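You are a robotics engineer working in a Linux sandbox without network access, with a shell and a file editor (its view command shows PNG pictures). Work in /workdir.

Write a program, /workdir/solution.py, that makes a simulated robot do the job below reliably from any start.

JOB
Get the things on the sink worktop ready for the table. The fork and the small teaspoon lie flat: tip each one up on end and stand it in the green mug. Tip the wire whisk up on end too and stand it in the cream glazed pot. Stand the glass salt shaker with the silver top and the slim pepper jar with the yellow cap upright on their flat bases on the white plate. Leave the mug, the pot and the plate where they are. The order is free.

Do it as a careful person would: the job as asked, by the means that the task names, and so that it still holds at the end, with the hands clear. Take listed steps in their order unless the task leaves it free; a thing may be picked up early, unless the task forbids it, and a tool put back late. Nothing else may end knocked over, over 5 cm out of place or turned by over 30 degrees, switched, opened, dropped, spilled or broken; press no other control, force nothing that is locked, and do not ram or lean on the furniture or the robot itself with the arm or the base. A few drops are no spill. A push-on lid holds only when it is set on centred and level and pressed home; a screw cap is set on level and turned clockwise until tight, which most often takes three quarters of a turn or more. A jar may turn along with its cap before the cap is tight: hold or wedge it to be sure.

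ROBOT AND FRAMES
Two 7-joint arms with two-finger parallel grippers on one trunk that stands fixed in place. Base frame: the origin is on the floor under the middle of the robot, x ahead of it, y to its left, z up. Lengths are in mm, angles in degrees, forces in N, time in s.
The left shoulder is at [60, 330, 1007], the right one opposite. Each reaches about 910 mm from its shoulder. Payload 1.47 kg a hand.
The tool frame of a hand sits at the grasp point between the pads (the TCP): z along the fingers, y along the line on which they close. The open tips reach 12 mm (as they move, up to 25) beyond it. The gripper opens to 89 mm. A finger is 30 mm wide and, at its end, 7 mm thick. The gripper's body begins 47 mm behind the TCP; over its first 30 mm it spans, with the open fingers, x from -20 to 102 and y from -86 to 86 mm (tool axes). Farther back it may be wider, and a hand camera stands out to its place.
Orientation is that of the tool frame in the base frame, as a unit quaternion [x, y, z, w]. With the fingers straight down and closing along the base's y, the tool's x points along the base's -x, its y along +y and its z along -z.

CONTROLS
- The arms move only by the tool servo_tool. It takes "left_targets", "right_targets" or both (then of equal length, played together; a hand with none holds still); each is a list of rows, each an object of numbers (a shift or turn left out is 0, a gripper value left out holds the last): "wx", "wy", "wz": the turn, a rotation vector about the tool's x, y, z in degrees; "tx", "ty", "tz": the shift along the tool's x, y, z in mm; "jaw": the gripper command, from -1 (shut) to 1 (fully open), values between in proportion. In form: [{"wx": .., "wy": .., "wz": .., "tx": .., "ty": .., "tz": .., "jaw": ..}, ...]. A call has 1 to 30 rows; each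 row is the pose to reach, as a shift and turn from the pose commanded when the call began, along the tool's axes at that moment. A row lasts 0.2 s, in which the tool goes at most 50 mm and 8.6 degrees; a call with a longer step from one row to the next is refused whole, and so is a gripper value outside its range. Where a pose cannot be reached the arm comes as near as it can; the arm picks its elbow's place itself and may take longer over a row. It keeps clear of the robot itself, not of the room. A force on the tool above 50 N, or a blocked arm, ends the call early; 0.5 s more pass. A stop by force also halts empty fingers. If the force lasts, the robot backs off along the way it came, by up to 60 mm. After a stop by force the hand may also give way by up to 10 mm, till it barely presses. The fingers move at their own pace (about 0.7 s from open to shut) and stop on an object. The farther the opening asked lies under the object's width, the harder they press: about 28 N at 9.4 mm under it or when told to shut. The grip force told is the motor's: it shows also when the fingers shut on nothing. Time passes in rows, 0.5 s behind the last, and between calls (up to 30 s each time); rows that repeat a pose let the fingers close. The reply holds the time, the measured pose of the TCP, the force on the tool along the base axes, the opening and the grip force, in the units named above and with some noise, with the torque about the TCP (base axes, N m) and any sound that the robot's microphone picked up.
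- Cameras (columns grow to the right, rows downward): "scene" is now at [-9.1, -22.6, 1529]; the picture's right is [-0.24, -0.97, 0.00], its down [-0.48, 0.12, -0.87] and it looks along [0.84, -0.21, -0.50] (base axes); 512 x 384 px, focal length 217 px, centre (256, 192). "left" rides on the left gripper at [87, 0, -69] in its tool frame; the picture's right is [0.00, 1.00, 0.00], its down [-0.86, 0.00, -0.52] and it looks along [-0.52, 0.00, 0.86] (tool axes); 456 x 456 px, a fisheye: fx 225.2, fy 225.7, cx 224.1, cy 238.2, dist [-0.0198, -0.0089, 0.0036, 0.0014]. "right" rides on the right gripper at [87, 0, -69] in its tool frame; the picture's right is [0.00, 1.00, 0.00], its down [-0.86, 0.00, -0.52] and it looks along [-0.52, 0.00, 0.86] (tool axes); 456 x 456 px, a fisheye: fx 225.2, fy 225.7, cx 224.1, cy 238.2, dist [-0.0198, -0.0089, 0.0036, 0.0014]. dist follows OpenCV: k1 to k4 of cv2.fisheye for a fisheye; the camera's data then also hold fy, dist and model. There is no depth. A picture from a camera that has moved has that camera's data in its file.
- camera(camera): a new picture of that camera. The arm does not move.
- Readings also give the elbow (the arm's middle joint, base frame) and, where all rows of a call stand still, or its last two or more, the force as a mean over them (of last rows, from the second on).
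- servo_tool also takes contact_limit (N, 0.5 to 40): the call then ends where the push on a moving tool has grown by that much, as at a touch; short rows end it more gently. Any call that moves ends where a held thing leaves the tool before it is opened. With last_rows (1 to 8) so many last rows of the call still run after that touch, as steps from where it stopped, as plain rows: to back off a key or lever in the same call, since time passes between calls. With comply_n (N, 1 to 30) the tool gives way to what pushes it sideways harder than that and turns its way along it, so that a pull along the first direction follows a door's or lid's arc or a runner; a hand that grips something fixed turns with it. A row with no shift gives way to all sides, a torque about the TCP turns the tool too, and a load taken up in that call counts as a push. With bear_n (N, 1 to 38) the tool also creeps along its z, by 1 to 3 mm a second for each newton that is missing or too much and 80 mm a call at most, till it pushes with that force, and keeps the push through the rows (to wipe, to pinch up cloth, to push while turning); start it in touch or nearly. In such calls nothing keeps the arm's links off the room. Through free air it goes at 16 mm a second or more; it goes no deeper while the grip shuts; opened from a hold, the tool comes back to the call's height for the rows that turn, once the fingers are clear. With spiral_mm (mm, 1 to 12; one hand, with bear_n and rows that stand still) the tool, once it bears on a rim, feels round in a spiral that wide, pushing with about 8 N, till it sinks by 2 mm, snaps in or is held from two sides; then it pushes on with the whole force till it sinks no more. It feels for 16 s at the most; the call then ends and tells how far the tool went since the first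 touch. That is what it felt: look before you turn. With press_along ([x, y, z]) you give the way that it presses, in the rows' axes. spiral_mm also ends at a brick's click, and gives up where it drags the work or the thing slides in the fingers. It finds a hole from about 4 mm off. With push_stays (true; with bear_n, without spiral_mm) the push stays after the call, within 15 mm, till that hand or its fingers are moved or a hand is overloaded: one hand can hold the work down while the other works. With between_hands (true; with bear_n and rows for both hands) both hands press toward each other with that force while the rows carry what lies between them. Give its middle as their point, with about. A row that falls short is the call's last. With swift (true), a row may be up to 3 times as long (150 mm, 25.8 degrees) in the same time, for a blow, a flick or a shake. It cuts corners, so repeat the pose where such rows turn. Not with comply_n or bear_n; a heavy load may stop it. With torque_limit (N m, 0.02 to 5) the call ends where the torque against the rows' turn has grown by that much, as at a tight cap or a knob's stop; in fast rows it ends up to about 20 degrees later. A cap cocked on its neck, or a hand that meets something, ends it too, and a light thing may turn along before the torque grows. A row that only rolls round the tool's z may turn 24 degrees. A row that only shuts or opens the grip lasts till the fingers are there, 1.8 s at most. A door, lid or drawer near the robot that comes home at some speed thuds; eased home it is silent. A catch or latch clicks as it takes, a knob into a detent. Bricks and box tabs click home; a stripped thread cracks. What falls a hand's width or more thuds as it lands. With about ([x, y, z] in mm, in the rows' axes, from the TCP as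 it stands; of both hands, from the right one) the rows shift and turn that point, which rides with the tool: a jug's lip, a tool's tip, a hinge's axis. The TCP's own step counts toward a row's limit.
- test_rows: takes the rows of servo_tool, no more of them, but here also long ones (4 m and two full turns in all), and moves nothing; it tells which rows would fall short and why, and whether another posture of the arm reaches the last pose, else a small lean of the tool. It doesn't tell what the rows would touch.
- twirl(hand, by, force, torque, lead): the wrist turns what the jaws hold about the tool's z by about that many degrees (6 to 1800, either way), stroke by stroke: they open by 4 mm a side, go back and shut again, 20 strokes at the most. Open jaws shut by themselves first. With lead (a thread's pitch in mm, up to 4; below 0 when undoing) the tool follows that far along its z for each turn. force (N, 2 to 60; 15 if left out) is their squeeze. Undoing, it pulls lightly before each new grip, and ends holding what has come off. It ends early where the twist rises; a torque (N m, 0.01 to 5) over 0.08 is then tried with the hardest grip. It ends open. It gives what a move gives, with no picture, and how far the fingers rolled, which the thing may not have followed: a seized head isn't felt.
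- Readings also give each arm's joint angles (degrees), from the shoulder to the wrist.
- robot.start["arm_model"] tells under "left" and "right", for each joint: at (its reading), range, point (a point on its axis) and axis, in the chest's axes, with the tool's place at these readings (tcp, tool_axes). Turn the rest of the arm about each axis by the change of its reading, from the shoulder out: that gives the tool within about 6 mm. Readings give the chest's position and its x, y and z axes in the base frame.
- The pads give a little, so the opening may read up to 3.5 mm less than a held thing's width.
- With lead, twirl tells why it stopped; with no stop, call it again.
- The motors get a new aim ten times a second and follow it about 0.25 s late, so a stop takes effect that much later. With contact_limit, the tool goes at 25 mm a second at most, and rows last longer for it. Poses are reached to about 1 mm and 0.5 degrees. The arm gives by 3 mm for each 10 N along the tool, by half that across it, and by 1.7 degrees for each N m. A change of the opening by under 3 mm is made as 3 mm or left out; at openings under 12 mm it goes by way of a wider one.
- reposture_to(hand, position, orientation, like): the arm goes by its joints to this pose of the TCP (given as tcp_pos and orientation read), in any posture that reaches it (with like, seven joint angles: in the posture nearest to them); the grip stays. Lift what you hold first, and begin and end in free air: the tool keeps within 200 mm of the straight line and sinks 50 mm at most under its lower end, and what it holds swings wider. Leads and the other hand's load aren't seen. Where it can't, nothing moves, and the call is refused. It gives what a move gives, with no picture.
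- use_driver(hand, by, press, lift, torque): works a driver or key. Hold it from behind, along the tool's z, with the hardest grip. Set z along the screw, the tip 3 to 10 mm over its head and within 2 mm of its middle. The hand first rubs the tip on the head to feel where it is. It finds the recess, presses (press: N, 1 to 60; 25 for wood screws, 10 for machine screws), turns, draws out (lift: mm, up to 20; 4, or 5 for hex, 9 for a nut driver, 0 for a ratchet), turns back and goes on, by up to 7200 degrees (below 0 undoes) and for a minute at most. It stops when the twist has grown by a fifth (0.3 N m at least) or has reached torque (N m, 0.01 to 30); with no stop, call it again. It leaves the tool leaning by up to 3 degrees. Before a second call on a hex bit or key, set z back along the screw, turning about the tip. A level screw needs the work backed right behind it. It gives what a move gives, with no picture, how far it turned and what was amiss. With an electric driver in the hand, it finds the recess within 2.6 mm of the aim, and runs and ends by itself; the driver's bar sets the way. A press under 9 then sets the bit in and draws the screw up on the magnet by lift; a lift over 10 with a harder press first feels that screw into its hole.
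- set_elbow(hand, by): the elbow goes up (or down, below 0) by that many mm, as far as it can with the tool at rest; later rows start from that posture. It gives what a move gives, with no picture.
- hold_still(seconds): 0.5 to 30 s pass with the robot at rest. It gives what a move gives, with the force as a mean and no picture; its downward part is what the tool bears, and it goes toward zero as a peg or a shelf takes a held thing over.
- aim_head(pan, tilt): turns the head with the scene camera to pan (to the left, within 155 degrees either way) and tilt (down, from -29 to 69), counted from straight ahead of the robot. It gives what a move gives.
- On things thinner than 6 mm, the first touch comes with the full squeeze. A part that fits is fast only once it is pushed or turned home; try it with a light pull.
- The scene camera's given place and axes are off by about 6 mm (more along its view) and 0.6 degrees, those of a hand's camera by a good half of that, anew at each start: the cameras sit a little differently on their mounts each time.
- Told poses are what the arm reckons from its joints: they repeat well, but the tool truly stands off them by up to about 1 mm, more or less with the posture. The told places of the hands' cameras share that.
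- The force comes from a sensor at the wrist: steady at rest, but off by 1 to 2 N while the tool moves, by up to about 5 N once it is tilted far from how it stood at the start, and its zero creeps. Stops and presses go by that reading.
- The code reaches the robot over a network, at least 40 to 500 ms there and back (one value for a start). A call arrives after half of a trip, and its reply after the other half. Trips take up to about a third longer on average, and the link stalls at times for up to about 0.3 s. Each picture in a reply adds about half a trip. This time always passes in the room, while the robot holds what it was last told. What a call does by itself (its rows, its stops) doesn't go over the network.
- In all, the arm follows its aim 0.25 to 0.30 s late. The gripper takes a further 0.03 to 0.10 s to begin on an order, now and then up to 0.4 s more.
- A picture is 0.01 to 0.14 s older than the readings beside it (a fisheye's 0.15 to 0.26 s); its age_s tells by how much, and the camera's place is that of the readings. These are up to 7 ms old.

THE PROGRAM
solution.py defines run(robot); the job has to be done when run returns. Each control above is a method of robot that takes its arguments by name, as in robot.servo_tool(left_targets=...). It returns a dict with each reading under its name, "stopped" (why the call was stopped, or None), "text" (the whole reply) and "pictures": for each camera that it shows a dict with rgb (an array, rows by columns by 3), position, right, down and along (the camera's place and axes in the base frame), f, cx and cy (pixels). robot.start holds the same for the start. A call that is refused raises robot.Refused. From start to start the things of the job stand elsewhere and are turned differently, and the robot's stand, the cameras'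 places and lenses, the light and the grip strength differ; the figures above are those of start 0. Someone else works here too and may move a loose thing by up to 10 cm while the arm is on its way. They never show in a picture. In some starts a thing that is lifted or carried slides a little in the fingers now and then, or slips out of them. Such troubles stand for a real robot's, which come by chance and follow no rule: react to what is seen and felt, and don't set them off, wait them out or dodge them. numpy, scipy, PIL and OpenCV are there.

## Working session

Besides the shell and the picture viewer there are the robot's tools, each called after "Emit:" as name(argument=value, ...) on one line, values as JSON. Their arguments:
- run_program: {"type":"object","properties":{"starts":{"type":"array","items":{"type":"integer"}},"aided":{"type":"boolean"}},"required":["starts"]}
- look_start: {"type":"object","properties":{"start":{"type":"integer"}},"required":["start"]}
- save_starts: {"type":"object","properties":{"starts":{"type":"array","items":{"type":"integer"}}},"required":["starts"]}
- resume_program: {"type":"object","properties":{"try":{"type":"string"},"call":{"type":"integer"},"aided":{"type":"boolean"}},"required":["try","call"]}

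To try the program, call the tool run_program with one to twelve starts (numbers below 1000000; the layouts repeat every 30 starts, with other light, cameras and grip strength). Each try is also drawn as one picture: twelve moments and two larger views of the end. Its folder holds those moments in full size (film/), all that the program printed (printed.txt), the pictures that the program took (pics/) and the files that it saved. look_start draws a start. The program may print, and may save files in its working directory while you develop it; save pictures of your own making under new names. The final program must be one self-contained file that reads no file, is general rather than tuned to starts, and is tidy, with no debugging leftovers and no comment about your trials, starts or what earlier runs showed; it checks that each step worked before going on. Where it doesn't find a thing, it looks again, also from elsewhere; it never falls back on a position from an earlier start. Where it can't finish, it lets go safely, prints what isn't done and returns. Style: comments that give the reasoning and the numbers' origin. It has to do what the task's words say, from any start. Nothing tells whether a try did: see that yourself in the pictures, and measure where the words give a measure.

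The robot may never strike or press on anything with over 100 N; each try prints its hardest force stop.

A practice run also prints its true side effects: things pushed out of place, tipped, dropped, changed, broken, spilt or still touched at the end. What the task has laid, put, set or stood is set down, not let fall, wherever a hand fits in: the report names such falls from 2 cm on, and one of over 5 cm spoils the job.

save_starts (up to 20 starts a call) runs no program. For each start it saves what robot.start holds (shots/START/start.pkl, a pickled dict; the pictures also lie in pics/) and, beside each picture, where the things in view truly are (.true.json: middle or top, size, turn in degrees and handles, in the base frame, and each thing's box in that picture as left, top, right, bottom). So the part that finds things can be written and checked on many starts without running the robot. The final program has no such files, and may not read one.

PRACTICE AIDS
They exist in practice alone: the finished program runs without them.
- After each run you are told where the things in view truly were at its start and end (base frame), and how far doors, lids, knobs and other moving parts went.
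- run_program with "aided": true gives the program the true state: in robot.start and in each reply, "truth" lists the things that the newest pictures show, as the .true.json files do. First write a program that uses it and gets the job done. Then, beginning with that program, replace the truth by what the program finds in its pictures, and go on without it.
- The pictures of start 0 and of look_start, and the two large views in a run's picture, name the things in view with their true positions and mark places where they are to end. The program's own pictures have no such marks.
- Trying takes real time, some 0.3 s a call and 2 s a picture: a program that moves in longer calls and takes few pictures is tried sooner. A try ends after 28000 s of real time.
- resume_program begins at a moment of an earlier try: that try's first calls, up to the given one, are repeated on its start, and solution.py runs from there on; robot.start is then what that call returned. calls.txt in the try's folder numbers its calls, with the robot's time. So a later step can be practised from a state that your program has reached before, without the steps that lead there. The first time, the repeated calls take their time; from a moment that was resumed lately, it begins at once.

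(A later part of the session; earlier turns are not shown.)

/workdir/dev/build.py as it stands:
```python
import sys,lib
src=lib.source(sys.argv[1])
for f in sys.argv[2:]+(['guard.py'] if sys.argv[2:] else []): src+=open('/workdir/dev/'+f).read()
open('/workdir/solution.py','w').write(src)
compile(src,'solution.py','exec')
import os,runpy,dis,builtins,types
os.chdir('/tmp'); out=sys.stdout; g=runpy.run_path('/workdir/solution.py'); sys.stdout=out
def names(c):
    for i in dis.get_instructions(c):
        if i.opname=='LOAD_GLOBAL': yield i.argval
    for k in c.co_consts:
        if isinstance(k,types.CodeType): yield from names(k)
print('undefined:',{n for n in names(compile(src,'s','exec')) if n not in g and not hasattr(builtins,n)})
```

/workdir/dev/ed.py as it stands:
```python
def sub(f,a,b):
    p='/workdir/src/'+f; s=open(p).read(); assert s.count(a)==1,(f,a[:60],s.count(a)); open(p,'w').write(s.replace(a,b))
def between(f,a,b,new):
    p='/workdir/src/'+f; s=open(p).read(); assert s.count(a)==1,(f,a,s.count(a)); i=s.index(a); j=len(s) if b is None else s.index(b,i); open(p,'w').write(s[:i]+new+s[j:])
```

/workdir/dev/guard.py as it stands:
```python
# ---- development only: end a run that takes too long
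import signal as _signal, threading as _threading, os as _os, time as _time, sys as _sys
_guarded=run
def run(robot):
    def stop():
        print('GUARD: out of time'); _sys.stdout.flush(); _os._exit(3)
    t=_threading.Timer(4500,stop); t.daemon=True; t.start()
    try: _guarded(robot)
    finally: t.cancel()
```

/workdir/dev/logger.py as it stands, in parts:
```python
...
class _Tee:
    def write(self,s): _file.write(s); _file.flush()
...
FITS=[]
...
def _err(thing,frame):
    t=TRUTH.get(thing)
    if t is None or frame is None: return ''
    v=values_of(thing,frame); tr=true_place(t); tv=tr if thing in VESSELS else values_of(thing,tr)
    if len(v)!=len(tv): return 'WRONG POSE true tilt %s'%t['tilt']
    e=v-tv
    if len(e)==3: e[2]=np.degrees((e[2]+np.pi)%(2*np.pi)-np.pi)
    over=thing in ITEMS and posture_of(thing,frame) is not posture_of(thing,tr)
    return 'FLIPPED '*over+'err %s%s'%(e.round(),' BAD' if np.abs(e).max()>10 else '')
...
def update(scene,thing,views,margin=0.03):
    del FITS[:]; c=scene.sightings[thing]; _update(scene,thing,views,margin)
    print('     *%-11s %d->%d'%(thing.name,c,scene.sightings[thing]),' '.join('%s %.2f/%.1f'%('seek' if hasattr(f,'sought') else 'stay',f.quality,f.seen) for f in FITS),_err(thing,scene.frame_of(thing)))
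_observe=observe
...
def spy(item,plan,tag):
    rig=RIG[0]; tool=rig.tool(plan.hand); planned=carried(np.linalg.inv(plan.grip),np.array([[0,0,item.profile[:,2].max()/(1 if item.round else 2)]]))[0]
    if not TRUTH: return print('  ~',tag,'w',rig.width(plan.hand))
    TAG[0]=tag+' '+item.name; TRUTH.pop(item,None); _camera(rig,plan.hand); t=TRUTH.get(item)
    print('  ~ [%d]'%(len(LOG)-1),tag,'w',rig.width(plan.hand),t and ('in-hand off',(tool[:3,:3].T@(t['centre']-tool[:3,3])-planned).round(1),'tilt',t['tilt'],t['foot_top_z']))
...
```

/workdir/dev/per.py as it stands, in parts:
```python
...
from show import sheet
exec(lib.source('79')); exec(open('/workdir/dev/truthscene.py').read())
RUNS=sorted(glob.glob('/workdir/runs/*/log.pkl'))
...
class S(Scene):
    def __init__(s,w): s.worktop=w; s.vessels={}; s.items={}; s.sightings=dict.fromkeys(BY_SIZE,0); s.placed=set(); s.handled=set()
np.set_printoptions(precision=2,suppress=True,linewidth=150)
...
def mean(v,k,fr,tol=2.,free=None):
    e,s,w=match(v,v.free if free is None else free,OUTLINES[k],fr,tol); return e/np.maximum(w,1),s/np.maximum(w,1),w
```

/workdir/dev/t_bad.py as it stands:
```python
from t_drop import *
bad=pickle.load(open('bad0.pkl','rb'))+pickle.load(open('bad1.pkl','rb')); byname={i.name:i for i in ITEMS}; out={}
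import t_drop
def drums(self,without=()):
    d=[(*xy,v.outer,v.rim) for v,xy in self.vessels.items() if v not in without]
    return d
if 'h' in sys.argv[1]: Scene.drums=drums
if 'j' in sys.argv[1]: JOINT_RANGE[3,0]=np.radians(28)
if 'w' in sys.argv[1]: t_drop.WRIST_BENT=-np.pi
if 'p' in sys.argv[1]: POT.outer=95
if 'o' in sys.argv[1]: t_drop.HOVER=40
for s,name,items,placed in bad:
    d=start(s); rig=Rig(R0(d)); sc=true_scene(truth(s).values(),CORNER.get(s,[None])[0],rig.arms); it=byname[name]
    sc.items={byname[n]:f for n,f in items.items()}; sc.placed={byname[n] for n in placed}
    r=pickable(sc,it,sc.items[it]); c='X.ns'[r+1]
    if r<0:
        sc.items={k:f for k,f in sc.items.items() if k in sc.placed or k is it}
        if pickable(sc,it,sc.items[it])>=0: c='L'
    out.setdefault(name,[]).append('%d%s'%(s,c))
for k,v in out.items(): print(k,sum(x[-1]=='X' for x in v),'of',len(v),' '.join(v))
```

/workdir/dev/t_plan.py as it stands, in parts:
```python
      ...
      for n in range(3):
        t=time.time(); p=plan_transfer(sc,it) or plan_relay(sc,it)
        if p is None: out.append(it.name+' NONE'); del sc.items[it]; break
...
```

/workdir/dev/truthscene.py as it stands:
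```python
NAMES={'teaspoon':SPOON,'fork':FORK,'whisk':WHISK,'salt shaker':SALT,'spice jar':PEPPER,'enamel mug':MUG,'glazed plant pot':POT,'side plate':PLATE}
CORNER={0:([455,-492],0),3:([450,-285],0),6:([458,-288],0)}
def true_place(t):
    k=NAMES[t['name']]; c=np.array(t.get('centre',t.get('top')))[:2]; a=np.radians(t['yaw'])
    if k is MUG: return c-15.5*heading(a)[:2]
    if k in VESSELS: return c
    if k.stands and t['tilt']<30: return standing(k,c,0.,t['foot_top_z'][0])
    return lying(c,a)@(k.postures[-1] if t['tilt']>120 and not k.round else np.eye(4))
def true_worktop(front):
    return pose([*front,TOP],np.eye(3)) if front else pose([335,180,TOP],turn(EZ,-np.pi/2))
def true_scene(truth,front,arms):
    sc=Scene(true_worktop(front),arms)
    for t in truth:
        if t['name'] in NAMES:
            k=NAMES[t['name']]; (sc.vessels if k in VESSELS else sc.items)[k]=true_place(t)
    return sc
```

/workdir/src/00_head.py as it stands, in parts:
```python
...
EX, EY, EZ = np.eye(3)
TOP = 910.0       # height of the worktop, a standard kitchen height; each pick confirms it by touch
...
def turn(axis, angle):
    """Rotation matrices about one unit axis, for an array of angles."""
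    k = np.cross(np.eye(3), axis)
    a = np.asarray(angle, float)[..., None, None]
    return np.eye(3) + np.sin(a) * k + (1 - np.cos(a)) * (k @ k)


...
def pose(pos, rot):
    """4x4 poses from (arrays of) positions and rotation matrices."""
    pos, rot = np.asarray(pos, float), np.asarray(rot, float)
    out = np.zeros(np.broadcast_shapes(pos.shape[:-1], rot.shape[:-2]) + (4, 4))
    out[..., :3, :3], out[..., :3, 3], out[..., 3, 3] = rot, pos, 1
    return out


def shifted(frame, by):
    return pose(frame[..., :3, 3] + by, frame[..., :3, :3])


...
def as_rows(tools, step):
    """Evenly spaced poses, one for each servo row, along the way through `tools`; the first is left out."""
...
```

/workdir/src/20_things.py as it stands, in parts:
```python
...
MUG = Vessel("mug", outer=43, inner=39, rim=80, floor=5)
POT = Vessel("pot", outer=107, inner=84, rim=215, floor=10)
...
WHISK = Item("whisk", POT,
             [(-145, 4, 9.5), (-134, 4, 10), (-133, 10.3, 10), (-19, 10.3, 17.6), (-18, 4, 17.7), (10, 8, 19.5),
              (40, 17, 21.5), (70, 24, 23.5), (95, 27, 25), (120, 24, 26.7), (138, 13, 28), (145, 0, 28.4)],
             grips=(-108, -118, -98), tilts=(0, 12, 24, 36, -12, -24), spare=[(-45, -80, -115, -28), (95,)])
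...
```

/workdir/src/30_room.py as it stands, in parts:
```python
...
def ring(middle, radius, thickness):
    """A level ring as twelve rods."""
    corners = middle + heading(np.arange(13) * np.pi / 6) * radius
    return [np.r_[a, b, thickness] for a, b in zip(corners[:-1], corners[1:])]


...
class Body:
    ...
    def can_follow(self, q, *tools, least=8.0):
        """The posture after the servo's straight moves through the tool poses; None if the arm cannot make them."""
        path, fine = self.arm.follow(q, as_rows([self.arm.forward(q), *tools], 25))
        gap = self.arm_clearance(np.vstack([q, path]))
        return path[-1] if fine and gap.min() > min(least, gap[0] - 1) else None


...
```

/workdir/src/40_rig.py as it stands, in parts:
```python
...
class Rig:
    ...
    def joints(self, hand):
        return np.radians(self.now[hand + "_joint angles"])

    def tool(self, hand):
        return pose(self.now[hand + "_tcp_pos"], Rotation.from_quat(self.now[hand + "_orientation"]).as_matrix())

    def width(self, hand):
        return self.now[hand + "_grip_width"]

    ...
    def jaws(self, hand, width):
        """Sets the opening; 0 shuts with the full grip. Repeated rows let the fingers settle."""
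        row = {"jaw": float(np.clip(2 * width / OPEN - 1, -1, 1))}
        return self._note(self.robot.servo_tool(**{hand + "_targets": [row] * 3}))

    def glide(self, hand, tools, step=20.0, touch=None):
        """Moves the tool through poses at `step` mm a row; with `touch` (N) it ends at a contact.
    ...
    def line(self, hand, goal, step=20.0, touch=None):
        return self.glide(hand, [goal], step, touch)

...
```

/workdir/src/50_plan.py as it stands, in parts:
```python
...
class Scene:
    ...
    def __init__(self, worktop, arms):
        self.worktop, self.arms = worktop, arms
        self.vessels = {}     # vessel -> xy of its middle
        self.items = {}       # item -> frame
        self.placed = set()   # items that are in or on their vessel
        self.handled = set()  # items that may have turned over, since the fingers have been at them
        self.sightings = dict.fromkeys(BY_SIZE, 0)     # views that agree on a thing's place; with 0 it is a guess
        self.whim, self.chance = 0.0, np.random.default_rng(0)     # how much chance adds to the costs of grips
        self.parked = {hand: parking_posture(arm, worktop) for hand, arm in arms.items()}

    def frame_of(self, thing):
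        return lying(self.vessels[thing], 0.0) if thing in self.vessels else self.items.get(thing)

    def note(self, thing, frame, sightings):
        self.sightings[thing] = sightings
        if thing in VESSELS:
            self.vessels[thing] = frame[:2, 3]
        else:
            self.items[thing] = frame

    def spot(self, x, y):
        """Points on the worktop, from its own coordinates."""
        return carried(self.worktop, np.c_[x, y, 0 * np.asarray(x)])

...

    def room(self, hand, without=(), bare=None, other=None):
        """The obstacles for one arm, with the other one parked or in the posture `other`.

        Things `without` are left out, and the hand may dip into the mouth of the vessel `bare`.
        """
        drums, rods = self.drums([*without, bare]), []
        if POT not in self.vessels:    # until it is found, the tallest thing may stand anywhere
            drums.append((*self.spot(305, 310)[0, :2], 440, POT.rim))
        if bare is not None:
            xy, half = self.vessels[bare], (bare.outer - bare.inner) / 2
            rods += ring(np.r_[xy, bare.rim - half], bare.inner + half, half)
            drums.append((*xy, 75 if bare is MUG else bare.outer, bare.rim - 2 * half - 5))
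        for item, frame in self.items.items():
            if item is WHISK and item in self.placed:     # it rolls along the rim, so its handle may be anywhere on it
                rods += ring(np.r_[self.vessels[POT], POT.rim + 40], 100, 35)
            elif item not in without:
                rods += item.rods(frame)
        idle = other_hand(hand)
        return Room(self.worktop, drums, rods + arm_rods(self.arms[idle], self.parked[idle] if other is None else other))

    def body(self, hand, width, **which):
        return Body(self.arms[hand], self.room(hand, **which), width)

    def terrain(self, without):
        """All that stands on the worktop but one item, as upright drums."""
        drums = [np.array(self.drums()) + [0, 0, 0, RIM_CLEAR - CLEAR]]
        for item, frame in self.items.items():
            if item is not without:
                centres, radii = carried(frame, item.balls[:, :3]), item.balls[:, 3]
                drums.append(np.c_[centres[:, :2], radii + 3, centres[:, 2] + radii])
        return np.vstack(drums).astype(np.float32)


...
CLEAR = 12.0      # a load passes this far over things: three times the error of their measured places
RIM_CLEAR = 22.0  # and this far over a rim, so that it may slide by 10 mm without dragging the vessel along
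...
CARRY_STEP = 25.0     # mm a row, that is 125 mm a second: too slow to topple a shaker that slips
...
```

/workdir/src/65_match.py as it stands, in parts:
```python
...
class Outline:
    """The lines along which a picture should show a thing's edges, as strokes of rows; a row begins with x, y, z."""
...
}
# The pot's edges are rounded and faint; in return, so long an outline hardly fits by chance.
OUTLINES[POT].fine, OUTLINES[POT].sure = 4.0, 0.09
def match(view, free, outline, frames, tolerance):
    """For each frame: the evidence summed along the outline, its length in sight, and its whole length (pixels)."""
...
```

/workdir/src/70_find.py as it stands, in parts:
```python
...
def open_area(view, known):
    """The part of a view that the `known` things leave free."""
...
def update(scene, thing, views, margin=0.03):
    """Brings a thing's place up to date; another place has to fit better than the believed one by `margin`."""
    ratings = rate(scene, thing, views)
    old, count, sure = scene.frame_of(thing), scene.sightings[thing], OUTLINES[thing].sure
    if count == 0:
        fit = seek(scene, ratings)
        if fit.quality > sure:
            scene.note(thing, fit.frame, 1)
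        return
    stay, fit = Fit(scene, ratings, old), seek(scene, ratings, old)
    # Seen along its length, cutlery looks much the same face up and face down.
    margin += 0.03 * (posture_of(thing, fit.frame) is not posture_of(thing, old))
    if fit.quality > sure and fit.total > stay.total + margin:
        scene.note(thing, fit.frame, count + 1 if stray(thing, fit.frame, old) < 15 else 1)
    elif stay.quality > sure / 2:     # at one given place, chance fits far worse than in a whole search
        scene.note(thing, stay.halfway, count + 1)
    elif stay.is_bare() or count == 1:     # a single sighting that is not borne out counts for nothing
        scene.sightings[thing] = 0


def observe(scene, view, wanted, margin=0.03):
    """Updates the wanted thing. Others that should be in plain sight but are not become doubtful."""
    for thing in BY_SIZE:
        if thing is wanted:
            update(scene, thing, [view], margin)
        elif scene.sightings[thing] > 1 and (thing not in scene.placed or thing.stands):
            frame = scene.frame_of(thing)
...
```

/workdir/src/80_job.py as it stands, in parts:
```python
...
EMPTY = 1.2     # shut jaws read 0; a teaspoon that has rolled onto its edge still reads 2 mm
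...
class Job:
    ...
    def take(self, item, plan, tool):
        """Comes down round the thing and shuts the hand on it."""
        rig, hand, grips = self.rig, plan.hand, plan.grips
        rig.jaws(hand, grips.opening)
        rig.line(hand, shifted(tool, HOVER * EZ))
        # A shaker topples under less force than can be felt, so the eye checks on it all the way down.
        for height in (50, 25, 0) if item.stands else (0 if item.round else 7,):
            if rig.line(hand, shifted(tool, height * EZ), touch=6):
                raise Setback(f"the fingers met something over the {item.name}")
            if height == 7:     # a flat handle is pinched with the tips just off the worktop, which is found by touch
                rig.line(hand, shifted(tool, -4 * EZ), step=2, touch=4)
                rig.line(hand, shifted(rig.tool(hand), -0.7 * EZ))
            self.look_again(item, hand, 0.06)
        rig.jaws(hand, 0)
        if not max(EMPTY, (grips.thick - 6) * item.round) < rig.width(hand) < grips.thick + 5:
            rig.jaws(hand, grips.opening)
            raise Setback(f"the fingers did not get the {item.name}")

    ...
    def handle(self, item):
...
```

```bash
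cd /workdir/dev; python3 - <<'E'
from ed import *
f='50_plan.py'
sub(f,'''        self.sightings =''','''        self.handle = np.zeros(120)     # what speaks for each direction of the mug's handle, every 3 degrees
        self.sightings =''')
sub(f,'''        self.sightings[thing] = sightings
''','''        self.sightings[thing] = sightings
        if thing is MUG and sightings < 2:
            self.handle[:] = 0
''')
between(f,'    def drums(self','    def room(','')
between(f,'''        drums, rods = self.drums([*without, bare]), []''','''        for item, frame in self.items.items():
            if item is WHISK''','''        drums, rods = [], []
        for vessel, xy in self.vessels.items():
            half = (vessel.outer - vessel.inner) / 2
            if vessel is bare:
                rods += ring(np.r_[xy, vessel.rim - half], vessel.inner + half, half)
            if vessel not in without:
                drums.append((*xy, vessel.outer, vessel.rim - (2 * half + 5) * (vessel is bare)))
        if MUG in self.vessels and MUG not in without:     # its handle may point any way that the views leave open
            likely = (self.handle > self.handle.max() - 0.06).reshape(12, -1).any(1)
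            rods += list(np.array(ring(np.r_[self.vessels[MUG], TOP + 50], 54, 22))[likely])
        if POT not in self.vessels:    # until it is found, the tallest thing may stand anywhere
            drums.append((*self.spot(305, 310)[0, :2], 440, POT.rim))
''')
sub(f,'''        drums = [np.array(self.drums()) + [0, 0, 0, RIM_CLEAR - CLEAR]]
''','''        drums = [(*xy, vessel.outer, vessel.rim + RIM_CLEAR - CLEAR) for vessel, xy in self.vessels.items()]
        if MUG in self.vessels:     # its handle reaches 75 mm from the middle
            drums.append((*self.vessels[MUG], 75, MUG.rim))
''')
sub('65_match.py','''# The pot's edges''','''STRAP = np.array([(44, 0, 66), (55, 0, 70), (67, 0, 64), (72, 0, 50), (66, 0, 35), (55, 0, 27), (43, 0, 22)])
MUG_HANDLE = Outline([STRAP + 5.5 * EY, STRAP - 5.5 * EY], STRAP.mean(0), 30)
# The pot's edges''')
sub('70_find.py','''        scene.sightings[thing] = 0


''','''        scene.sightings[thing] = 0
    if thing is MUG and scene.sightings[MUG] > count:
        frames = scene.frame_of(MUG) @ pose(np.zeros(3), turn(EZ, np.radians(np.arange(0, 360, 3))))
        for view in views:
            evidence, _, whole = match(view, open_area(view, {MUG: frames[0]}), MUG_HANDLE, frames, 2.5)
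            scene.handle += evidence / np.maximum(whole, 1)


''')
sub('80_job.py','(grips.thick - 6) * item.round)','0.8 * grips.thick * item.round)')
s=open('logger.py').read()
s=s.replace("for f in FITS),_err(thing,scene.frame_of(thing)))","for f in FITS),_err(thing,scene.frame_of(thing)),*(['handle',np.flatnonzero((scene.handle>scene.handle.max()-.06).reshape(12,-1).any(1)),TRUTH.get(MUG) and '%.1f'%(TRUTH[MUG]['yaw']%360/30)] if thing is MUG else []))")
open('logger.py','w').write(s)
s=open('truthscene.py').read()
s=s.replace("=true_place(t)\n    return sc","=true_place(t)\n            if k is MUG: sc.handle[int(t['yaw']%360/3)]=1\n    return sc")
open('truthscene.py','w').write(s)
E
sed -i 's/s.handled=set()/s.handled=set(); s.handle=np.zeros(120)/' per.py; sed -i 's/plan_transfer(sc,it) or plan_relay(sc,it)/plan_move(sc,it)/; /out.append(str/d' t_plan.py
export OMP_NUM_THREADS=1; python3 t_bad.py - ; (python3 t_plan.py $(seq 0 2 29) > o0 2>&1 & python3 t_plan.py $(seq 1 2 29) > o1 2>&1; wait); sort -n o0 o1
```

```text
whisk 7 of 32 0. 2s 2s 4. 6s 8X 12s 12. 14. 14. 16. 16X 16. 20. 20. 24. 24n 24X 28n 9s 9X 9X 13s 13X 15n 17s 19X 21s 23s 27. 27. 29.
salt shaker 5 of 22 0. 0. 6X 8n 8n 26. 26L 28X 1n 3n 3L 3X 5. 5. 7X 9. 13. 17. 17. 21. 23X 25.
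fork 7 of 21 2. 2X 4X 12s 16. 18n 20s 20n 22n 24n 26s 28X 28X 5s 7X 9s 11L 13n 13. 17X 25X
pepper jar 0 of 9 6. 10. 14. 14. 28. 5. 11. 23. 23.
teaspoon 8 of 28 8L 8L 8n 10. 12. 14s 18. 18. 18X 20X 20X 24s 26X 28L 28X 5X 7X 9. 9. 13n 13X 17L 17n 21. 21. 21. 23. 27n
0 te r c1.2 n20 2s | fo r c1.5 n21 4s | wh r c2.7 n27 2s | sa r c1.9 n10 2s | pe r c1.0 n11 2s
1 te l c2.6 n29 1s | fo l c1.8 n17 2s | wh r c3.0 n37 4s | sa r c1.7 n12 3s | pe r c1.0 n7 2s
2 te r c2.6 n31 3s | fo l c1.2 n17 3s | wh r c2.1 n25 2s | sa r c1.0 n12 3s | pe r c0.6 n6 2s
3 te l c1.1 n17 3s | fo l c1.6 n23 5s | wh l c2.3 n28 2s | sa r c1.2 n10 2s | pe r c1.1 n10 1s
4 te l c1.9 n27 2s | fo l c1.5 n22 3s | wh r c2.4 n29 2s | sa r c0.9 n11 4s | pe r c0.8 n10 2s
5 te l c1.7 n30 2s | fo l c1.8 n20 2s | wh r c2.4 n25 2s | sa r c1.2 n14 3s | pe r c0.6 n7 2s
6 te r c1.2 n16 3s | fo r c1.1 n19 5s | wh l c2.8 n29 2s | sa l c1.3 n15 2s | pe r c1.0 n9 1s
7 te l c2.5 n35 2s | fo l c1.3 n24 4s | wh r c2.4 n26 2s | sa r c1.1 n11 3s | pe r c0.8 n10 2s
8 te l c1.7 n19 2s | fo l c1.6 n21 2s | wh r c3.1 n35 3s | sa r c0.8 n9 2s | pe r c0.6 n7 2s
9 te l c2.0 n16 2s | fo l c1.7 n19 3s | wh r c2.5 n30 1s | sa r c0.8 n10 3s | pe r c0.7 n10 2s
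10 te l c2.3 n23 2s | fo l c2.8 n22 2s | wh r c2.7 n27 2s | sa r c0.9 n11 3s | pe r c0.9 n11 2s
11 te l c1.8 n21 1s | fo l c1.9 n23 3s | wh r c2.7 n27 2s | sa r c1.0 n15 3s | pe r c0.8 n11 2s
12 te l c1.5 n22 1s | fo l c2.3 n21 2s | wh r c2.4 n29 2s | sa r c0.9 n15 3s | pe r c0.9 n10 2s
13 te l c2.1 n18 1s | fo l c1.7 n18 2s | wh l RELAY c0.3 n12 5s | wh r c2.9 n28 2s | sa r c1.0 n14 3s | pe r c0.8 n12 2s
14 te l c1.2 n17 2s | fo r c1.3 n17 3s | wh r c2.5 n29 2s | sa r c1.0 n13 3s | pe r c0.6 n7 3s
15 te l c1.9 n24 2s | fo l c1.7 n28 3s | wh r c2.1 n27 3s | sa r c1.1 n12 3s | pe r c0.9 n9 2s
16 te r c1.5 n19 2s | fo l c1.4 n20 3s | wh l RELAY c0.1 n5 6s | wh r c2.3 n27 2s | sa r c1.2 n9 3s | pe r c0.8 n10 2s
17 te l c2.3 n19 1s | fo l c2.1 n25 3s | wh l RELAY c0.3 n12 9s | wh r c2.6 n28 2s | sa r c1.0 n13 3s | pe l c0.8 n11 2s
18 te l c2.0 n29 1s | fo l c1.8 n20 2s | wh r c2.4 n27 3s | sa r c1.1 n12 3s | pe r c1.0 n11 2s
19 te l c2.8 n30 1s | fo l c1.8 n21 2s | wh r c2.6 n28 2s | sa r c1.0 n17 3s | pe r c0.7 n9 2s
20 te l c2.1 n17 1s | fo l c1.8 n18 2s | wh l RELAY c0.2 n9 7s | wh r c2.5 n28 2s | sa r c0.9 n14 3s | pe r c1.3 n11 2s
21 te l c1.7 n17 2s | fo l c1.7 n19 3s | wh r c2.6 n26 2s | sa r c0.8 n9 3s | pe r c1.1 n11 2s
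22 te l c1.8 n23 1s | fo l c2.0 n21 2s | wh r c2.0 n26 2s | sa r c1.3 n18 3s | pe r c0.7 n6 2s
23 te l c2.3 n35 2s | fo l c1.4 n15 1s | wh r c2.4 n25 2s | sa r c0.9 n11 4s | pe r c0.6 n7 2s
24 te l c1.7 n25 1s | fo l c1.1 n16 3s | wh r c2.2 n28 2s | sa r c0.9 n11 3s | pe r c0.8 n9 2s
25 te l c2.2 n27 2s | fo l c2.4 n22 2s | wh r c2.4 n30 2s | sa r c1.8 n10 3s | pe r c0.7 n7 2s
26 te l RELAY c0.4 n8 4s | te l c1.5 n16 1s | fo l c1.5 n25 3s | wh r c2.4 n29 2s | sa r c1.1 n12 3s | pe r c0.9 n8 2s
27 te l c2.6 n26 2s | fo l c1.7 n21 2s | wh l RELAY c0.1 n4 6s | wh r c3.1 n29 2s | sa r c1.5 n10 3s | pe r c1.2 n9 2s
28 te l c1.6 n21 2s | fo l c2.0 n21 2s | wh r c2.2 n28 2s | sa r c1.3 n10 2s | pe r c1.0 n6 2s
29 te l c1.1 n17 2s | fo l c1.0 n20 4s | wh r c2.0 n24 2s | sa r c0.9 n10 3s | pe r c0.9 n8 2s
```

```bash
cd /workdir/dev; cat > mischief.py <<'E'
# ---- development only: let each thing go once on its way, to exercise the recovery
_DONE=set(); _carry=Job.carry
def _mischief(self,item,plan,way):
    rig,hand=self.rig,plan.hand
    if item in _DONE or plan.vessel is None: return _carry(self,item,plan,way)
    _DONE.add(item); rng=np.random.default_rng(int(abs(rig.tool(hand)[:3,3].sum())*10))
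    rows=as_rows([rig.tool(hand),*way],CARRY_STEP); k=int(len(rows)*rng.uniform(.25,.92))
    rig.glide(hand,rows[:k],step=CARRY_STEP+1)
    if item.stands and rig.width(hand)>EMPTY:
        t=shifted(rig.tool(hand),15*EZ); rig.line(hand,t); sign=1 if t[2,0]<0.05 else -1
        for s in (sign,-sign):
            goal=t@pose([0,0,0],turn(EY,-s*.55))
            if plan.put.body.can_follow(rig.joints(hand),goal) is not None: rig.line(hand,goal); break
    w=rig.width(hand); rig.jaws(hand,w+22); rig.line(hand,shifted(rig.tool(hand),45*item.stands*EZ+.1)); rig.jaws(hand,0)
    print('MISCHIEF',item.name,'row',k,'of',len(rows),'w',rig.width(hand)); spy(item,plan,'dropped')
    return rows[:k],None
Job.carry=_mischief
E
python3 build.py 99 truthscene.py logger.py mischief.py
```

```text
undefined: set()
```

Emit:
run_program(starts=[325,326,327,328], aided=true)

```text
start 325: the program ran to its end; ended at 1188 s after 631 calls; force stops 0; side effects: none; picture: runs/025_start325/film.png
truly, at the start (base frame, mm): teaspoon middle [399.0, 91.0, 917.0], turned -79.0 degrees; enamel mug middle [936.0, 89.0, 950.0], turned -14.0 degrees; fork middle [540.0, 31.0, 921.0], turned -180.0 degrees; whisk middle [540.0, -34.0, 937.0], turned -180.0 degrees; glazed plant pot middle [883.0, -156.0, 1017.0], turned -91.0 degrees; spice jar middle [418.0, -258.0, 960.0], turned 153.0 degrees; side plate top [590.0, -224.0, 916.0], turned 90.0 degrees; salt shaker middle [446.0, -136.0, 954.0], turned -147.0 degrees; lid middle [418.0, -258.0, 1004.0], turned 153.0 degrees
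truly, at the end (base frame, mm): enamel mug middle [936.0, 89.0, 950.0], turned -14.0 degrees; fork middle [896.0, 56.0, 1007.0], turned 62.0 degrees; glazed plant pot middle [883.0, -156.0, 1017.0], turned -91.0 degrees; spice jar middle [604.0, -203.0, 966.0], turned 105.0 degrees; side plate top [580.0, -218.0, 916.0], turned 102.0 degrees; salt shaker middle [544.0, -209.0, 960.0], turned -46.0 degrees
truly, parts that move: sink unit cupboard door turns from 0 (shut) to 94 (open) degrees: 0 at the start, 0 to 0 on the way, 0 at the end
MISCHIEF teaspoon row 11 of 28 w 0.0
the teaspoon slipped out
MISCHIEF fork row 12 of 23 w 0.0
the fork slipped out
MISCHIEF whisk row 15 of 28 w 0.0
the whisk slipped out
MISCHIEF salt shaker row 8 of 9 w 0.0
the salt shaker slipped out
MISCHIEF pepper jar row 3 of 10 w 0.0
the pepper jar slipped out
END clock 1188.2 real 2025 cpu 184

start 326: the program ran to its end; ended at 1442 s after 745 calls; force stops 0; side effects: fork was dropped, not set down; picture: runs/025_start326/film.png
truly, at the start (base frame, mm): teaspoon middle [729.0, 57.0, 917.0], turned -180.0 degrees; enamel mug middle [871.0, 36.0, 950.0], turned 97.0 degrees; fork middle [446.0, 97.0, 921.0], turned -161.0 degrees; whisk middle [544.0, -69.0, 937.0], turned 170.0 degrees; glazed plant pot middle [889.0, -216.0, 1017.0], turned 11.0 degrees; spice jar middle [391.0, -328.0, 960.0], turned -106.0 degrees; side plate top [579.0, -357.0, 916.0], turned 2.0 degrees; salt shaker middle [405.0, -199.0, 954.0], turned -148.0 degrees; lid middle [391.0, -328.0, 1004.0], turned -106.0 degrees
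truly, at the end (base frame, mm): teaspoon middle [904.0, 30.0, 974.0], turned -165.0 degrees; enamel mug middle [874.0, 38.0, 950.0], turned 98.0 degrees; fork middle [748.0, -89.0, 919.0], turned 151.0 degrees; whisk middle [863.0, -218.0, 1036.0], turned -8.0 degrees; glazed plant pot middle [889.0, -216.0, 1017.0], turned 11.0 degrees; spice jar middle [601.0, -378.0, 966.0], turned -50.0 degrees; side plate top [579.0, -357.0, 916.0], turned 2.0 degrees; salt shaker middle [558.0, -335.0, 960.0], turned -3.0 degrees
truly, parts that move: sink unit cupboard door turns from 0 (shut) to 94 (open) degrees: 0 at the start, 0 to 0 on the way, 0 at the end
MISCHIEF teaspoon row 5 of 16 w 0.0
the teaspoon slipped out
MISCHIEF fork row 22 of 24 w 0.0
the fork slipped out
there is no way to move the fork
the fork is not where it was
the fork is not where it was
MISCHIEF salt shaker row 8 of 12 w 0.0
the salt shaker slipped out
MISCHIEF pepper jar row 7 of 12 w 0.0
the pepper jar slipped out
there is no way to move the fork
MISCHIEF whisk row 27 of 30 w 0.0
the whisk slipped out
there is no way to move the fork
there is no way to move the fork
Not done: the fork does not stand in the mug.
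END clock 1441.7 real 2353 cpu 282

start 327: the program ran to its end; ended at 1327 s after 759 calls; force stops 0; side effects: none; picture: runs/025_start327/film.png
truly, at the start (base frame, mm): teaspoon middle [445.0, 139.0, 917.0], turned -78.0 degrees; enamel mug middle [874.0, 77.0, 950.0], turned 88.0 degrees; fork middle [589.0, 85.0, 921.0], turned -180.0 degrees; whisk middle [589.0, 20.0, 937.0], turned 180.0 degrees; glazed plant pot middle [879.0, -120.0, 1017.0], turned 90.0 degrees; spice jar middle [416.0, -224.0, 960.0], turned -13.0 degrees; side plate top [631.0, -187.0, 916.0], turned -111.0 degrees; salt shaker middle [448.0, -128.0, 954.0], turned -19.0 degrees; lid middle [416.0, -224.0, 1004.0], turned -13.0 degrees
truly, at the end (base frame, mm): teaspoon middle [891.0, 67.0, 966.0], turned 167.0 degrees; enamel mug middle [876.0, 77.0, 950.0], turned 89.0 degrees; fork middle [786.0, 51.0, 921.0], turned 123.0 degrees; whisk middle [853.0, -112.0, 1034.0], turned -15.0 degrees; glazed plant pot middle [879.0, -120.0, 1017.0], turned 90.0 degrees; spice jar middle [644.0, -171.0, 966.0], turned 126.0 degrees; side plate top [631.0, -186.0, 916.0], turned -111.0 degrees; salt shaker middle [608.0, -208.0, 960.0], turned -36.0 degrees
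truly, parts that move: sink unit cupboard door turns from 0 (shut) to 94 (open) degrees: 0 at the start, 0 to 0 on the way, 0 at the end; tap lever turns from 0 (shut) to 40 (open) degrees: -0 at the start, -0 to -0 on the way, -0 at the end
MISCHIEF teaspoon row 7 of 28 w 0.0
the teaspoon slipped out
MISCHIEF fork row 13 of 18 w 0.0
the fork slipped out
MISCHIEF salt shaker row 7 of 13 w 0.0
the salt shaker slipped out
the salt shaker is not where it was
MISCHIEF pepper jar row 8 of 13 w 0.0
the pepper jar slipped out
the arm cannot carry the pepper jar from this posture
MISCHIEF whisk row 19 of 31 w 0.0
the whisk slipped out
the salt shaker is not where it was
END clock 1326.9 real 2533 cpu 291

start 328: the program ran to its end; ended at 1384 s after 699 calls; force stops 0; side effects: salt was dropped, not set down; salt shaker was let fall 5 cm into its place; picture: runs/025_start328/film.png
truly, at the start (base frame, mm): teaspoon middle [526.0, 112.0, 917.0], turned 50.0 degrees; enamel mug middle [860.0, -31.0, 950.0], turned -178.0 degrees; fork middle [650.0, 105.0, 921.0], turned -116.0 degrees; whisk middle [524.0, -52.0, 937.0], turned 180.0 degrees; glazed plant pot middle [839.0, -235.0, 1017.0], turned 93.0 degrees; spice jar middle [444.0, -247.0, 960.0], turned 78.0 degrees; side plate top [590.0, -251.0, 916.0], turned 90.0 degrees; salt shaker middle [415.0, -316.0, 954.0], turned -87.0 degrees; lid middle [444.0, -247.0, 1004.0], turned 78.0 degrees
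truly, at the end (base frame, mm): teaspoon middle [876.0, -43.0, 966.0], turned 95.0 degrees; enamel mug middle [866.0, -31.0, 950.0], turned -175.0 degrees; fork middle [889.0, -63.0, 989.0], turned 89.0 degrees; whisk middle [838.0, -136.0, 931.0], turned -165.0 degrees; glazed plant pot middle [839.0, -235.0, 1017.0], turned 93.0 degrees; spice jar middle [561.0, -255.0, 966.0], turned -125.0 degrees; salt shaker middle [612.0, -246.0, 960.0], turned -84.0 degrees
truly, parts that move: sink unit cupboard door turns from 0 (shut) to 94 (open) degrees: 0 at the start, 0 to 0 on the way, 0 at the end
MISCHIEF teaspoon row 13 of 21 w 0.0
the teaspoon slipped out
MISCHIEF fork row 8 of 23 w 0.0
the fork slipped out
MISCHIEF whisk row 16 of 26 w 0.0
the whisk slipped out
the whisk is not to be seen
MISCHIEF salt shaker row 9 of 11 w 0.0
the salt shaker slipped out
MISCHIEF pepper jar row 4 of 6 w 0.0
the pepper jar slipped out
there is no way to move the teaspoon
there is no way to move the teaspoon
there is no way to move the teaspoon
there is no way to move the whisk
Not done: the teaspoon does not stand in the mug.
Not done: the whisk does not stand in the pot.
END clock 1383.7 real 2755 cpu 265
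```

```bash
cd /workdir; cat > dev/lg.sh <<'E'
#!/bin/bash
# lg.sh run from to : compact log between picture numbers
grep -v 'watch\|moved .* False\|withdrawn' /workdir/runs/$1/full.txt | awk -v a=$2 -v b=$3 '/^  \[/{n=substr($1,2)+0; if(n>=a&&n<=b) printf "%s %s%s ",$1,substr($2,1,1),substr($3,1,2); next} n>=a&&n<=b{print}' | sed 's/  */ /g; s/\. / /g; s/\.\]/]/g; s/\[ /[/g; s/array(//g; s/[()'"'"']//g' | cut -c1-${4:-150}
E
chmod +x dev/lg.sh; dev/lg.sh 025_start327 25 62
```

```text
[27] lcl *fork 1->2 stay 0.21/1.0 seek 0.21/1.0 err [-2 1 -0]
[28] lch [29] lch *mug 2->3 stay 0.32/1.0 seek 0.33/1.0 err [-1 1] handle [2] 2.9
 inside teaspoon 0.30 err, [1., 3., -2], true rel, [16., 4., 56], tilt, 50
[30] lcl *mug 1->2 stay 0.33/1.0 seek 0.34/1.0 err [-3 1] handle [2] 2.9
== fork left try 1 open 36 at [586.7 85.6 910 ] to [899.3 80.2 1007.2] up [33 8.9 94 ] tool z [-0 0 -100] [95 -25.9 -17.3]
[31] lho *fork 2->3 stay 0.25/1.0 seek 0.25/1.0 err [-3 1 -0]
[32] lbe *fork 3->4 stay 0.33/0.9 seek 0.34/1.0 err [-1 1 -0]
MISCHIEF fork row 13 of 18 w 0.0
 ~ [33] dropped w 0.0 in-hand off, [-101.7, 16.7, 80.3], tilt, 0, [910.0, 932.0]
the fork slipped out
[34] lch [35] lch *mug 2->3 stay 0.32/0.9 seek 0.33/1.0 err [-3 1] handle [2] 3.0
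 inside fork 0.15 err, [47., 39., 80], true rel, [-84., -17., 11], tilt, 0
 inside teaspoon 0.32 err, [-1., -0., -1], true rel, [18., 5., 56], tilt, 50
[36] lcl *pot 1->2 stay 0.26/1.0 seek 0.26/1.0 err [0 -2]
== whisk right RELAY try 1 open 47 at [590.2 21.7 910 ] to [614.4 22.9 910 ] up [-86.4 49.9 -6.5] tool z [20.8 0.2 -97.8] [-18 10.4 -97.8]
[37] rho *whisk 2->3 stay 0.27/0.9 seek 0.27/0.9 err [0 2 0]
[38] rbe *whisk 3->4 stay 0.24/0.8 seek 0.24/0.8 err [-1 1 0]
 shut 20.1 t 278.8
 carried 24 rows, raised 0.0 t 284.3
 ~ [39] above w 20.1 in-hand off, [-0.5, 1 , 1.4], tilt, 0, [922.0, 976.0]
 lowered True [0.6 0.1 -0.4] w 20.1
[40] rcl *whisk 0->1 seek 0.15/1.0 err [-6 3 1]
[41] lcl *whisk 1->2 stay 0.13/1.0 seek 0.14/1.0 err [-3 0 -1]
[42] rcl *pot 1->2 stay 0.27/1.0 seek 0.28/1.0 err [1 -0]
== whisk right RELAY try 2 open 47 at [613.4 24.1 910 ] to [614.7 77.9 910 ] up [-86.4 49.9 -6.5] tool z [0 -0 -100] [0 -0 -100]
[43] rho *whisk 2->3 stay 0.20/1.0 seek 0.21/1.0 err [-1 -1 -0]
[44] rbe *whisk 3->4 stay 0.24/0.9 seek 0.24/0.9 err [-0 -2 0]
 shut 20.1 t 362.6
 carried 3 rows, raised 0.0 t 364.1
 ~ [45] above w 20.1 in-hand off, [0.4, 1.4, 1.2], tilt, 1, [921.0, 977.0]
 lowered True [0.5 0.4 -0.4] w 20.1
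[46] rcl *whisk 0->1 seek 0.21/1.0 err [1 -3 0]
[47] rcl *whisk 1->2 stay 0.24/1.0 seek 0.24/1.0 err [0 -1 0]
[48] rcl *plate 1->2 stay 0.42/1.0 seek 0.42/1.0 err [1 -1]
== salt shaker right try 1 open 63 at [468 -127.8 954.9] to [658.4 -168.8 960.9] up [0 -0 100] tool z [-33 8.9 -94 ] [-5.9 33.7 -94 ]
[49] rho *salt shaker 2->3 stay 0.39/1.0 seek 0.38/1.0 err [0 1]
[50] rbe *salt shaker 3->4 stay 0.33/0.9 seek 0.33/0.9 err [0 1]
[51] rbe *salt shaker 4->5 stay 0.24/0.9 seek 0.24/0.9 err [1 1]
[52] rbe *salt shaker 5->6 stay 0.22/0.9 seek 0.22/0.9 err [-1 1]
MISCHIEF salt shaker row 7 of 13 w 0.0
 ~ [53] dropped w 0.0 in-hand off, [84.6, 21.3, 82.4], tilt, 74, [903.0, 980.0]
the salt shaker slipped out
[54] rcl *salt shaker 0->1 seek 0.16/0.8 err [-12 9 -130] BAD
[55] rcl *salt shaker 1->1 stay -0.06/0.9 seek 0.14/0.8 err [0 6 -115] BAD
[56] rcl *salt shaker 1->1 stay 0.03/0.7 seek 0.19/0.8 err [-10 -3 -137] BAD
[57] rcl *salt shaker 1->1 stay -0.02/0.8 seek 0.14/0.8 err [9 -4 -119] BAD
[58] rcl *salt shaker 1->0 stay 0.01/0.8 seek 0.09/0.8 err [9 -4 -119] BAD
[59] rsw *salt shaker 0->0 seek 0.09/0.7 err [9 -4 -119] BAD
[60] rsw *salt shaker 0->0 seek 0.12/0.6 err [9 -4 -119] BAD
[61] rsw *salt shaker 0->0 seek 0.10/0.4 err [9 -4 -119] BAD
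[62] rsw *salt shaker 0->0 seek 0.09/0.6 err [9 -4 -119] BAD
```

```bash
cd /workdir; grep -n 'inside\|^==\|MISCH' runs/025_start327/full.txt | cut -c1-130 | tail -22; echo; grep -n 'inside\|^==\|MISCH\|dropped' runs/025_start328/full.txt | cut -c1-150
```

```text
73:== fork left  try 1 open 36 at [586.7  85.6 910. ] to [ 899.3   80.2 1007.2] up [33.   8.9 94. ] tool z [  -0.    0. -100.] [ 9
78:MISCHIEF fork row 13 of 18 w 0.0
85:      inside fork 0.15 ('err', array([47., 39., 80.]), 'true rel', array([-84., -17.,  11.]), 'tilt', 0)
86:      inside teaspoon 0.32 ('err', array([-1., -0., -1.]), 'true rel', array([18.,  5., 56.]), 'tilt', 50)
89:== whisk right RELAY try 1 open 47 at [590.2  21.7 910. ] to [614.4  22.9 910. ] up [-86.4  49.9  -6.5] tool z [ 20.8   0.2 -97
105:== whisk right RELAY try 2 open 47 at [613.4  24.1 910. ] to [614.7  77.9 910. ] up [-86.4  49.9  -6.5] tool z [   0.   -0. -1
121:== salt shaker right  try 1 open 63 at [ 468.  -127.8  954.9] to [ 658.4 -168.8  960.9] up [  0.  -0. 100.] tool z [-33.    8.
130:MISCHIEF salt shaker row 7 of 13 w 0.0
178:== salt shaker right RELAY try 2 open 65 at [ 519.3 -147.2  910. ] to [559.  -31.7 910. ] up [ 86.5 -49.9  -4.6] tool z [-18.5
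194:== pepper jar right  try 1 open 69 at [ 438.  -224.3  961. ] to [ 645.2 -201.1  967. ] up [ -0.  -0. 100.] tool z [  -0.   -0.
203:MISCHIEF pepper jar row 8 of 13 w 0.0
217:== pepper jar right  try 2 open 69 at [ 502.2 -221.8  910. ] to [ 671.9 -205.   967. ] up [  0.  -0. 100.] tool z [ 23.2  11.5
223:== whisk right  try 3 open 35 at [616.5  77.6 910. ] to [ 862.5  -98.5 1060.9] up [-33.    8.9  94. ] tool z [   0.   -0. -100
228:MISCHIEF whisk row 19 of 31 w 0.0
240:== whisk left RELAY try 4 open 47 at [697.3 104.8 910. ] to [614.4  22.9 910. ] up [-86.4  49.9  -6.5] tool z [   0.   -0. -10
256:== salt shaker left RELAY try 3 open 65 at [ 519.6 -145.5  910. ] to [559.  -31.7 910. ] up [ 86.5 -49.9  -4.6] tool z [ 18.5 
264:== salt shaker right RELAY try 4 open 65 at [ 517.2 -153.9  910. ] to [448.7 -86.  910. ] up [ 86.5 -49.9  -4.6] tool z [ 26.8
284:== pepper jar right  try 3 open 69 at [ 500.9 -221.5  910. ] to [ 677.4 -200.5  967. ] up [  0.  -0. 100.] tool z [ 23.2  11.5
310:== whisk left RELAY try 5 open 47 at [614.7  25.8 910. ] to [614.7  77.9 910. ] up [-86.4  49.9  -6.5] tool z [ 18.1 -10.2 -97
330:== whisk left RELAY try 6 open 47 at [615.   80.2 910. ] to [559.4  23.3 910. ] up [-86.4  49.9  -6.5] tool z [ 35.1 -20.6 -91
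346:== salt shaker left  try 5 open 63 at [453.2 -80.5 910. ] to [ 627.6 -201.4  960.9] up [ -0.  -0. 100.] tool z [-22.1  13.5 -9
374:== whisk right  try 7 open 47 at [563.1  19.5 910. ] to [ 867.  -106.4 1063.3] up [-33.    8.9  94. ] tool z [ 35.  -20.7 -91.

37:== teaspoon left  try 1 open 34 at [525.5 109.1 910. ] to [855.6 -51.2 980.9] up [-29.6 -17.1  94. ] tool z [   0.    0. -100.] [ 49.6 -86.8   1.2]
42:MISCHIEF teaspoon row 13 of 21 w 0.0
43:  ~ [18] dropped w 0.0 ('in-hand off', array([-13.5,  15.7,  69.1]), 'tilt', 13, [907.0, 928.0])
52:== teaspoon right RELAY try 2 open 34 at [730.  -42.1 910. ] to [557.4  78.7 910. ] up [  -0.  -100.    -1.2] tool z [  6.8  40.1 -91.4] [  0.   40
68:== fork left  try 1 open 36 at [647.   99.2 910. ] to [ 894.3   -4.7 1009.7] up [17.1 29.6 94. ] tool z [ -9.1 -18.7 -97.8] [ 96.8  -5.  -24.6]
73:MISCHIEF fork row 8 of 23 w 0.0
74:  ~ [30] dropped w 0.0 ('in-hand off', array([ 6.9, -9.9, 57.8]), 'tilt', 0, [910.0, 932.0])
83:== fork left RELAY try 2 open 37 at [719.7  74.5 910. ] to [ 504.5 -141.8  910. ] up [ 85.9  49.6 -12.9] tool z [ 40.1  17.3 -90. ] [ 43.2   6.6 -9
99:== whisk right  try 1 open 47 at [523.3 -50.2 910. ] to [ 859.9 -203.1 1057.7] up [ 0.  34.2 94. ] tool z [  -0.   -0. -100.] [99.8  2.2  6.1]
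104:MISCHIEF whisk row 16 of 26 w 0.0
105:  ~ [42] dropped w 0.0 ('in-hand off', array([-153.9,  -85.3,  219.1]), 'tilt', 72, [887.0, 975.0])
165:== salt shaker right RELAY try 1 open 65 at [ 434.3 -316.7  954.9] to [494.  -15.4 954.9] up [  0.  -0. 100.] tool z [   0.    0. -100.] [  -0.   
185:== salt shaker right  try 2 open 63 at [522.  -30.3 954.9] to [ 629.2 -268.   960.9] up [ -0.   0. 100.] tool z [   0.   -0. -100.] [   0.   -0. -
194:MISCHIEF salt shaker row 9 of 11 w 0.0
195:  ~ [83] dropped w 0.0 ('in-hand off', array([24.9,  1.7, 98.9]), 'tilt', 0, [916.0, 1004.0])
204:== pepper jar right  try 1 open 69 at [ 465.2 -245.6  961. ] to [ 539.2 -245.   967. ] up [ -0.   0. 100.] tool z [  -0.    0. -100.] [  -0.    0.
213:MISCHIEF pepper jar row 4 of 6 w 0.0
214:  ~ [91] dropped w 0.0 ('in-hand off', array([-152. ,   19.1,   63.8]), 'tilt', 90, [908.0, 955.0])
225:== pepper jar right RELAY try 2 open 69 at [ 415.8 -231.2  910. ] to [449.  -87.3 910. ] up [-100.    0.    0.] tool z [  8.5  33.1 -94. ] [  0.  
245:== teaspoon left  try 3 open 34 at [555.9  77.6 910. ] to [875.9 -58.4 979.3] up [ -8.9 -33.   94. ] tool z [   0.    0. -100.] [ 71.4 -68.2 -15.9
264:      inside teaspoon 0.16 ('err', array([ 4., 11., -7.]), 'true rel', array([ -1., -23.,  60.]), 'tilt', 55)
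267:== fork right  try 3 open 36 at [ 504.4 -144.2  910. ] to [ 894.6  -53.9 1011.8] up [ -8.9 -33.   94. ] tool z [  -0.   -0. -100.] [ 94.6 -29.9  1
286:      inside fork 0.28 ('err', array([-11.,   5.,  -6.]), 'true rel', array([ 11., -34.,  79.]), 'tilt', 54)
287:      inside teaspoon 0.10 ('err', array([ 12.,   5., -14.]), 'true rel', array([ -2., -14.,  56.]), 'tilt', 49)
291:      inside fork 0.26 ('err', array([-8.,  2., -2.]), 'true rel', array([ 10., -34.,  79.]), 'tilt', 54)
292:      inside teaspoon 0.08 ('err', array([ 18., -15.,  15.]), 'true rel', array([ -3., -14.,  56.]), 'tilt', 49)
296:      inside fork 0.19 ('err', array([-5.,  6., -6.]), 'true rel', array([ 10., -35.,  79.]), 'tilt', 54)
297:      inside teaspoon 0.05 ('err', array([ -2., -21.,  19.]), 'true rel', array([ -3., -15.,  56.]), 'tilt', 49)
307:== pepper jar left  try 3 open 69 at [457.4 -89.8 910. ] to [ 579.9 -259.2  967. ] up [  0.  -0. 100.] tool z [ 50.   -0.9 -86.6] [ 81.4 -29.6 -50
```

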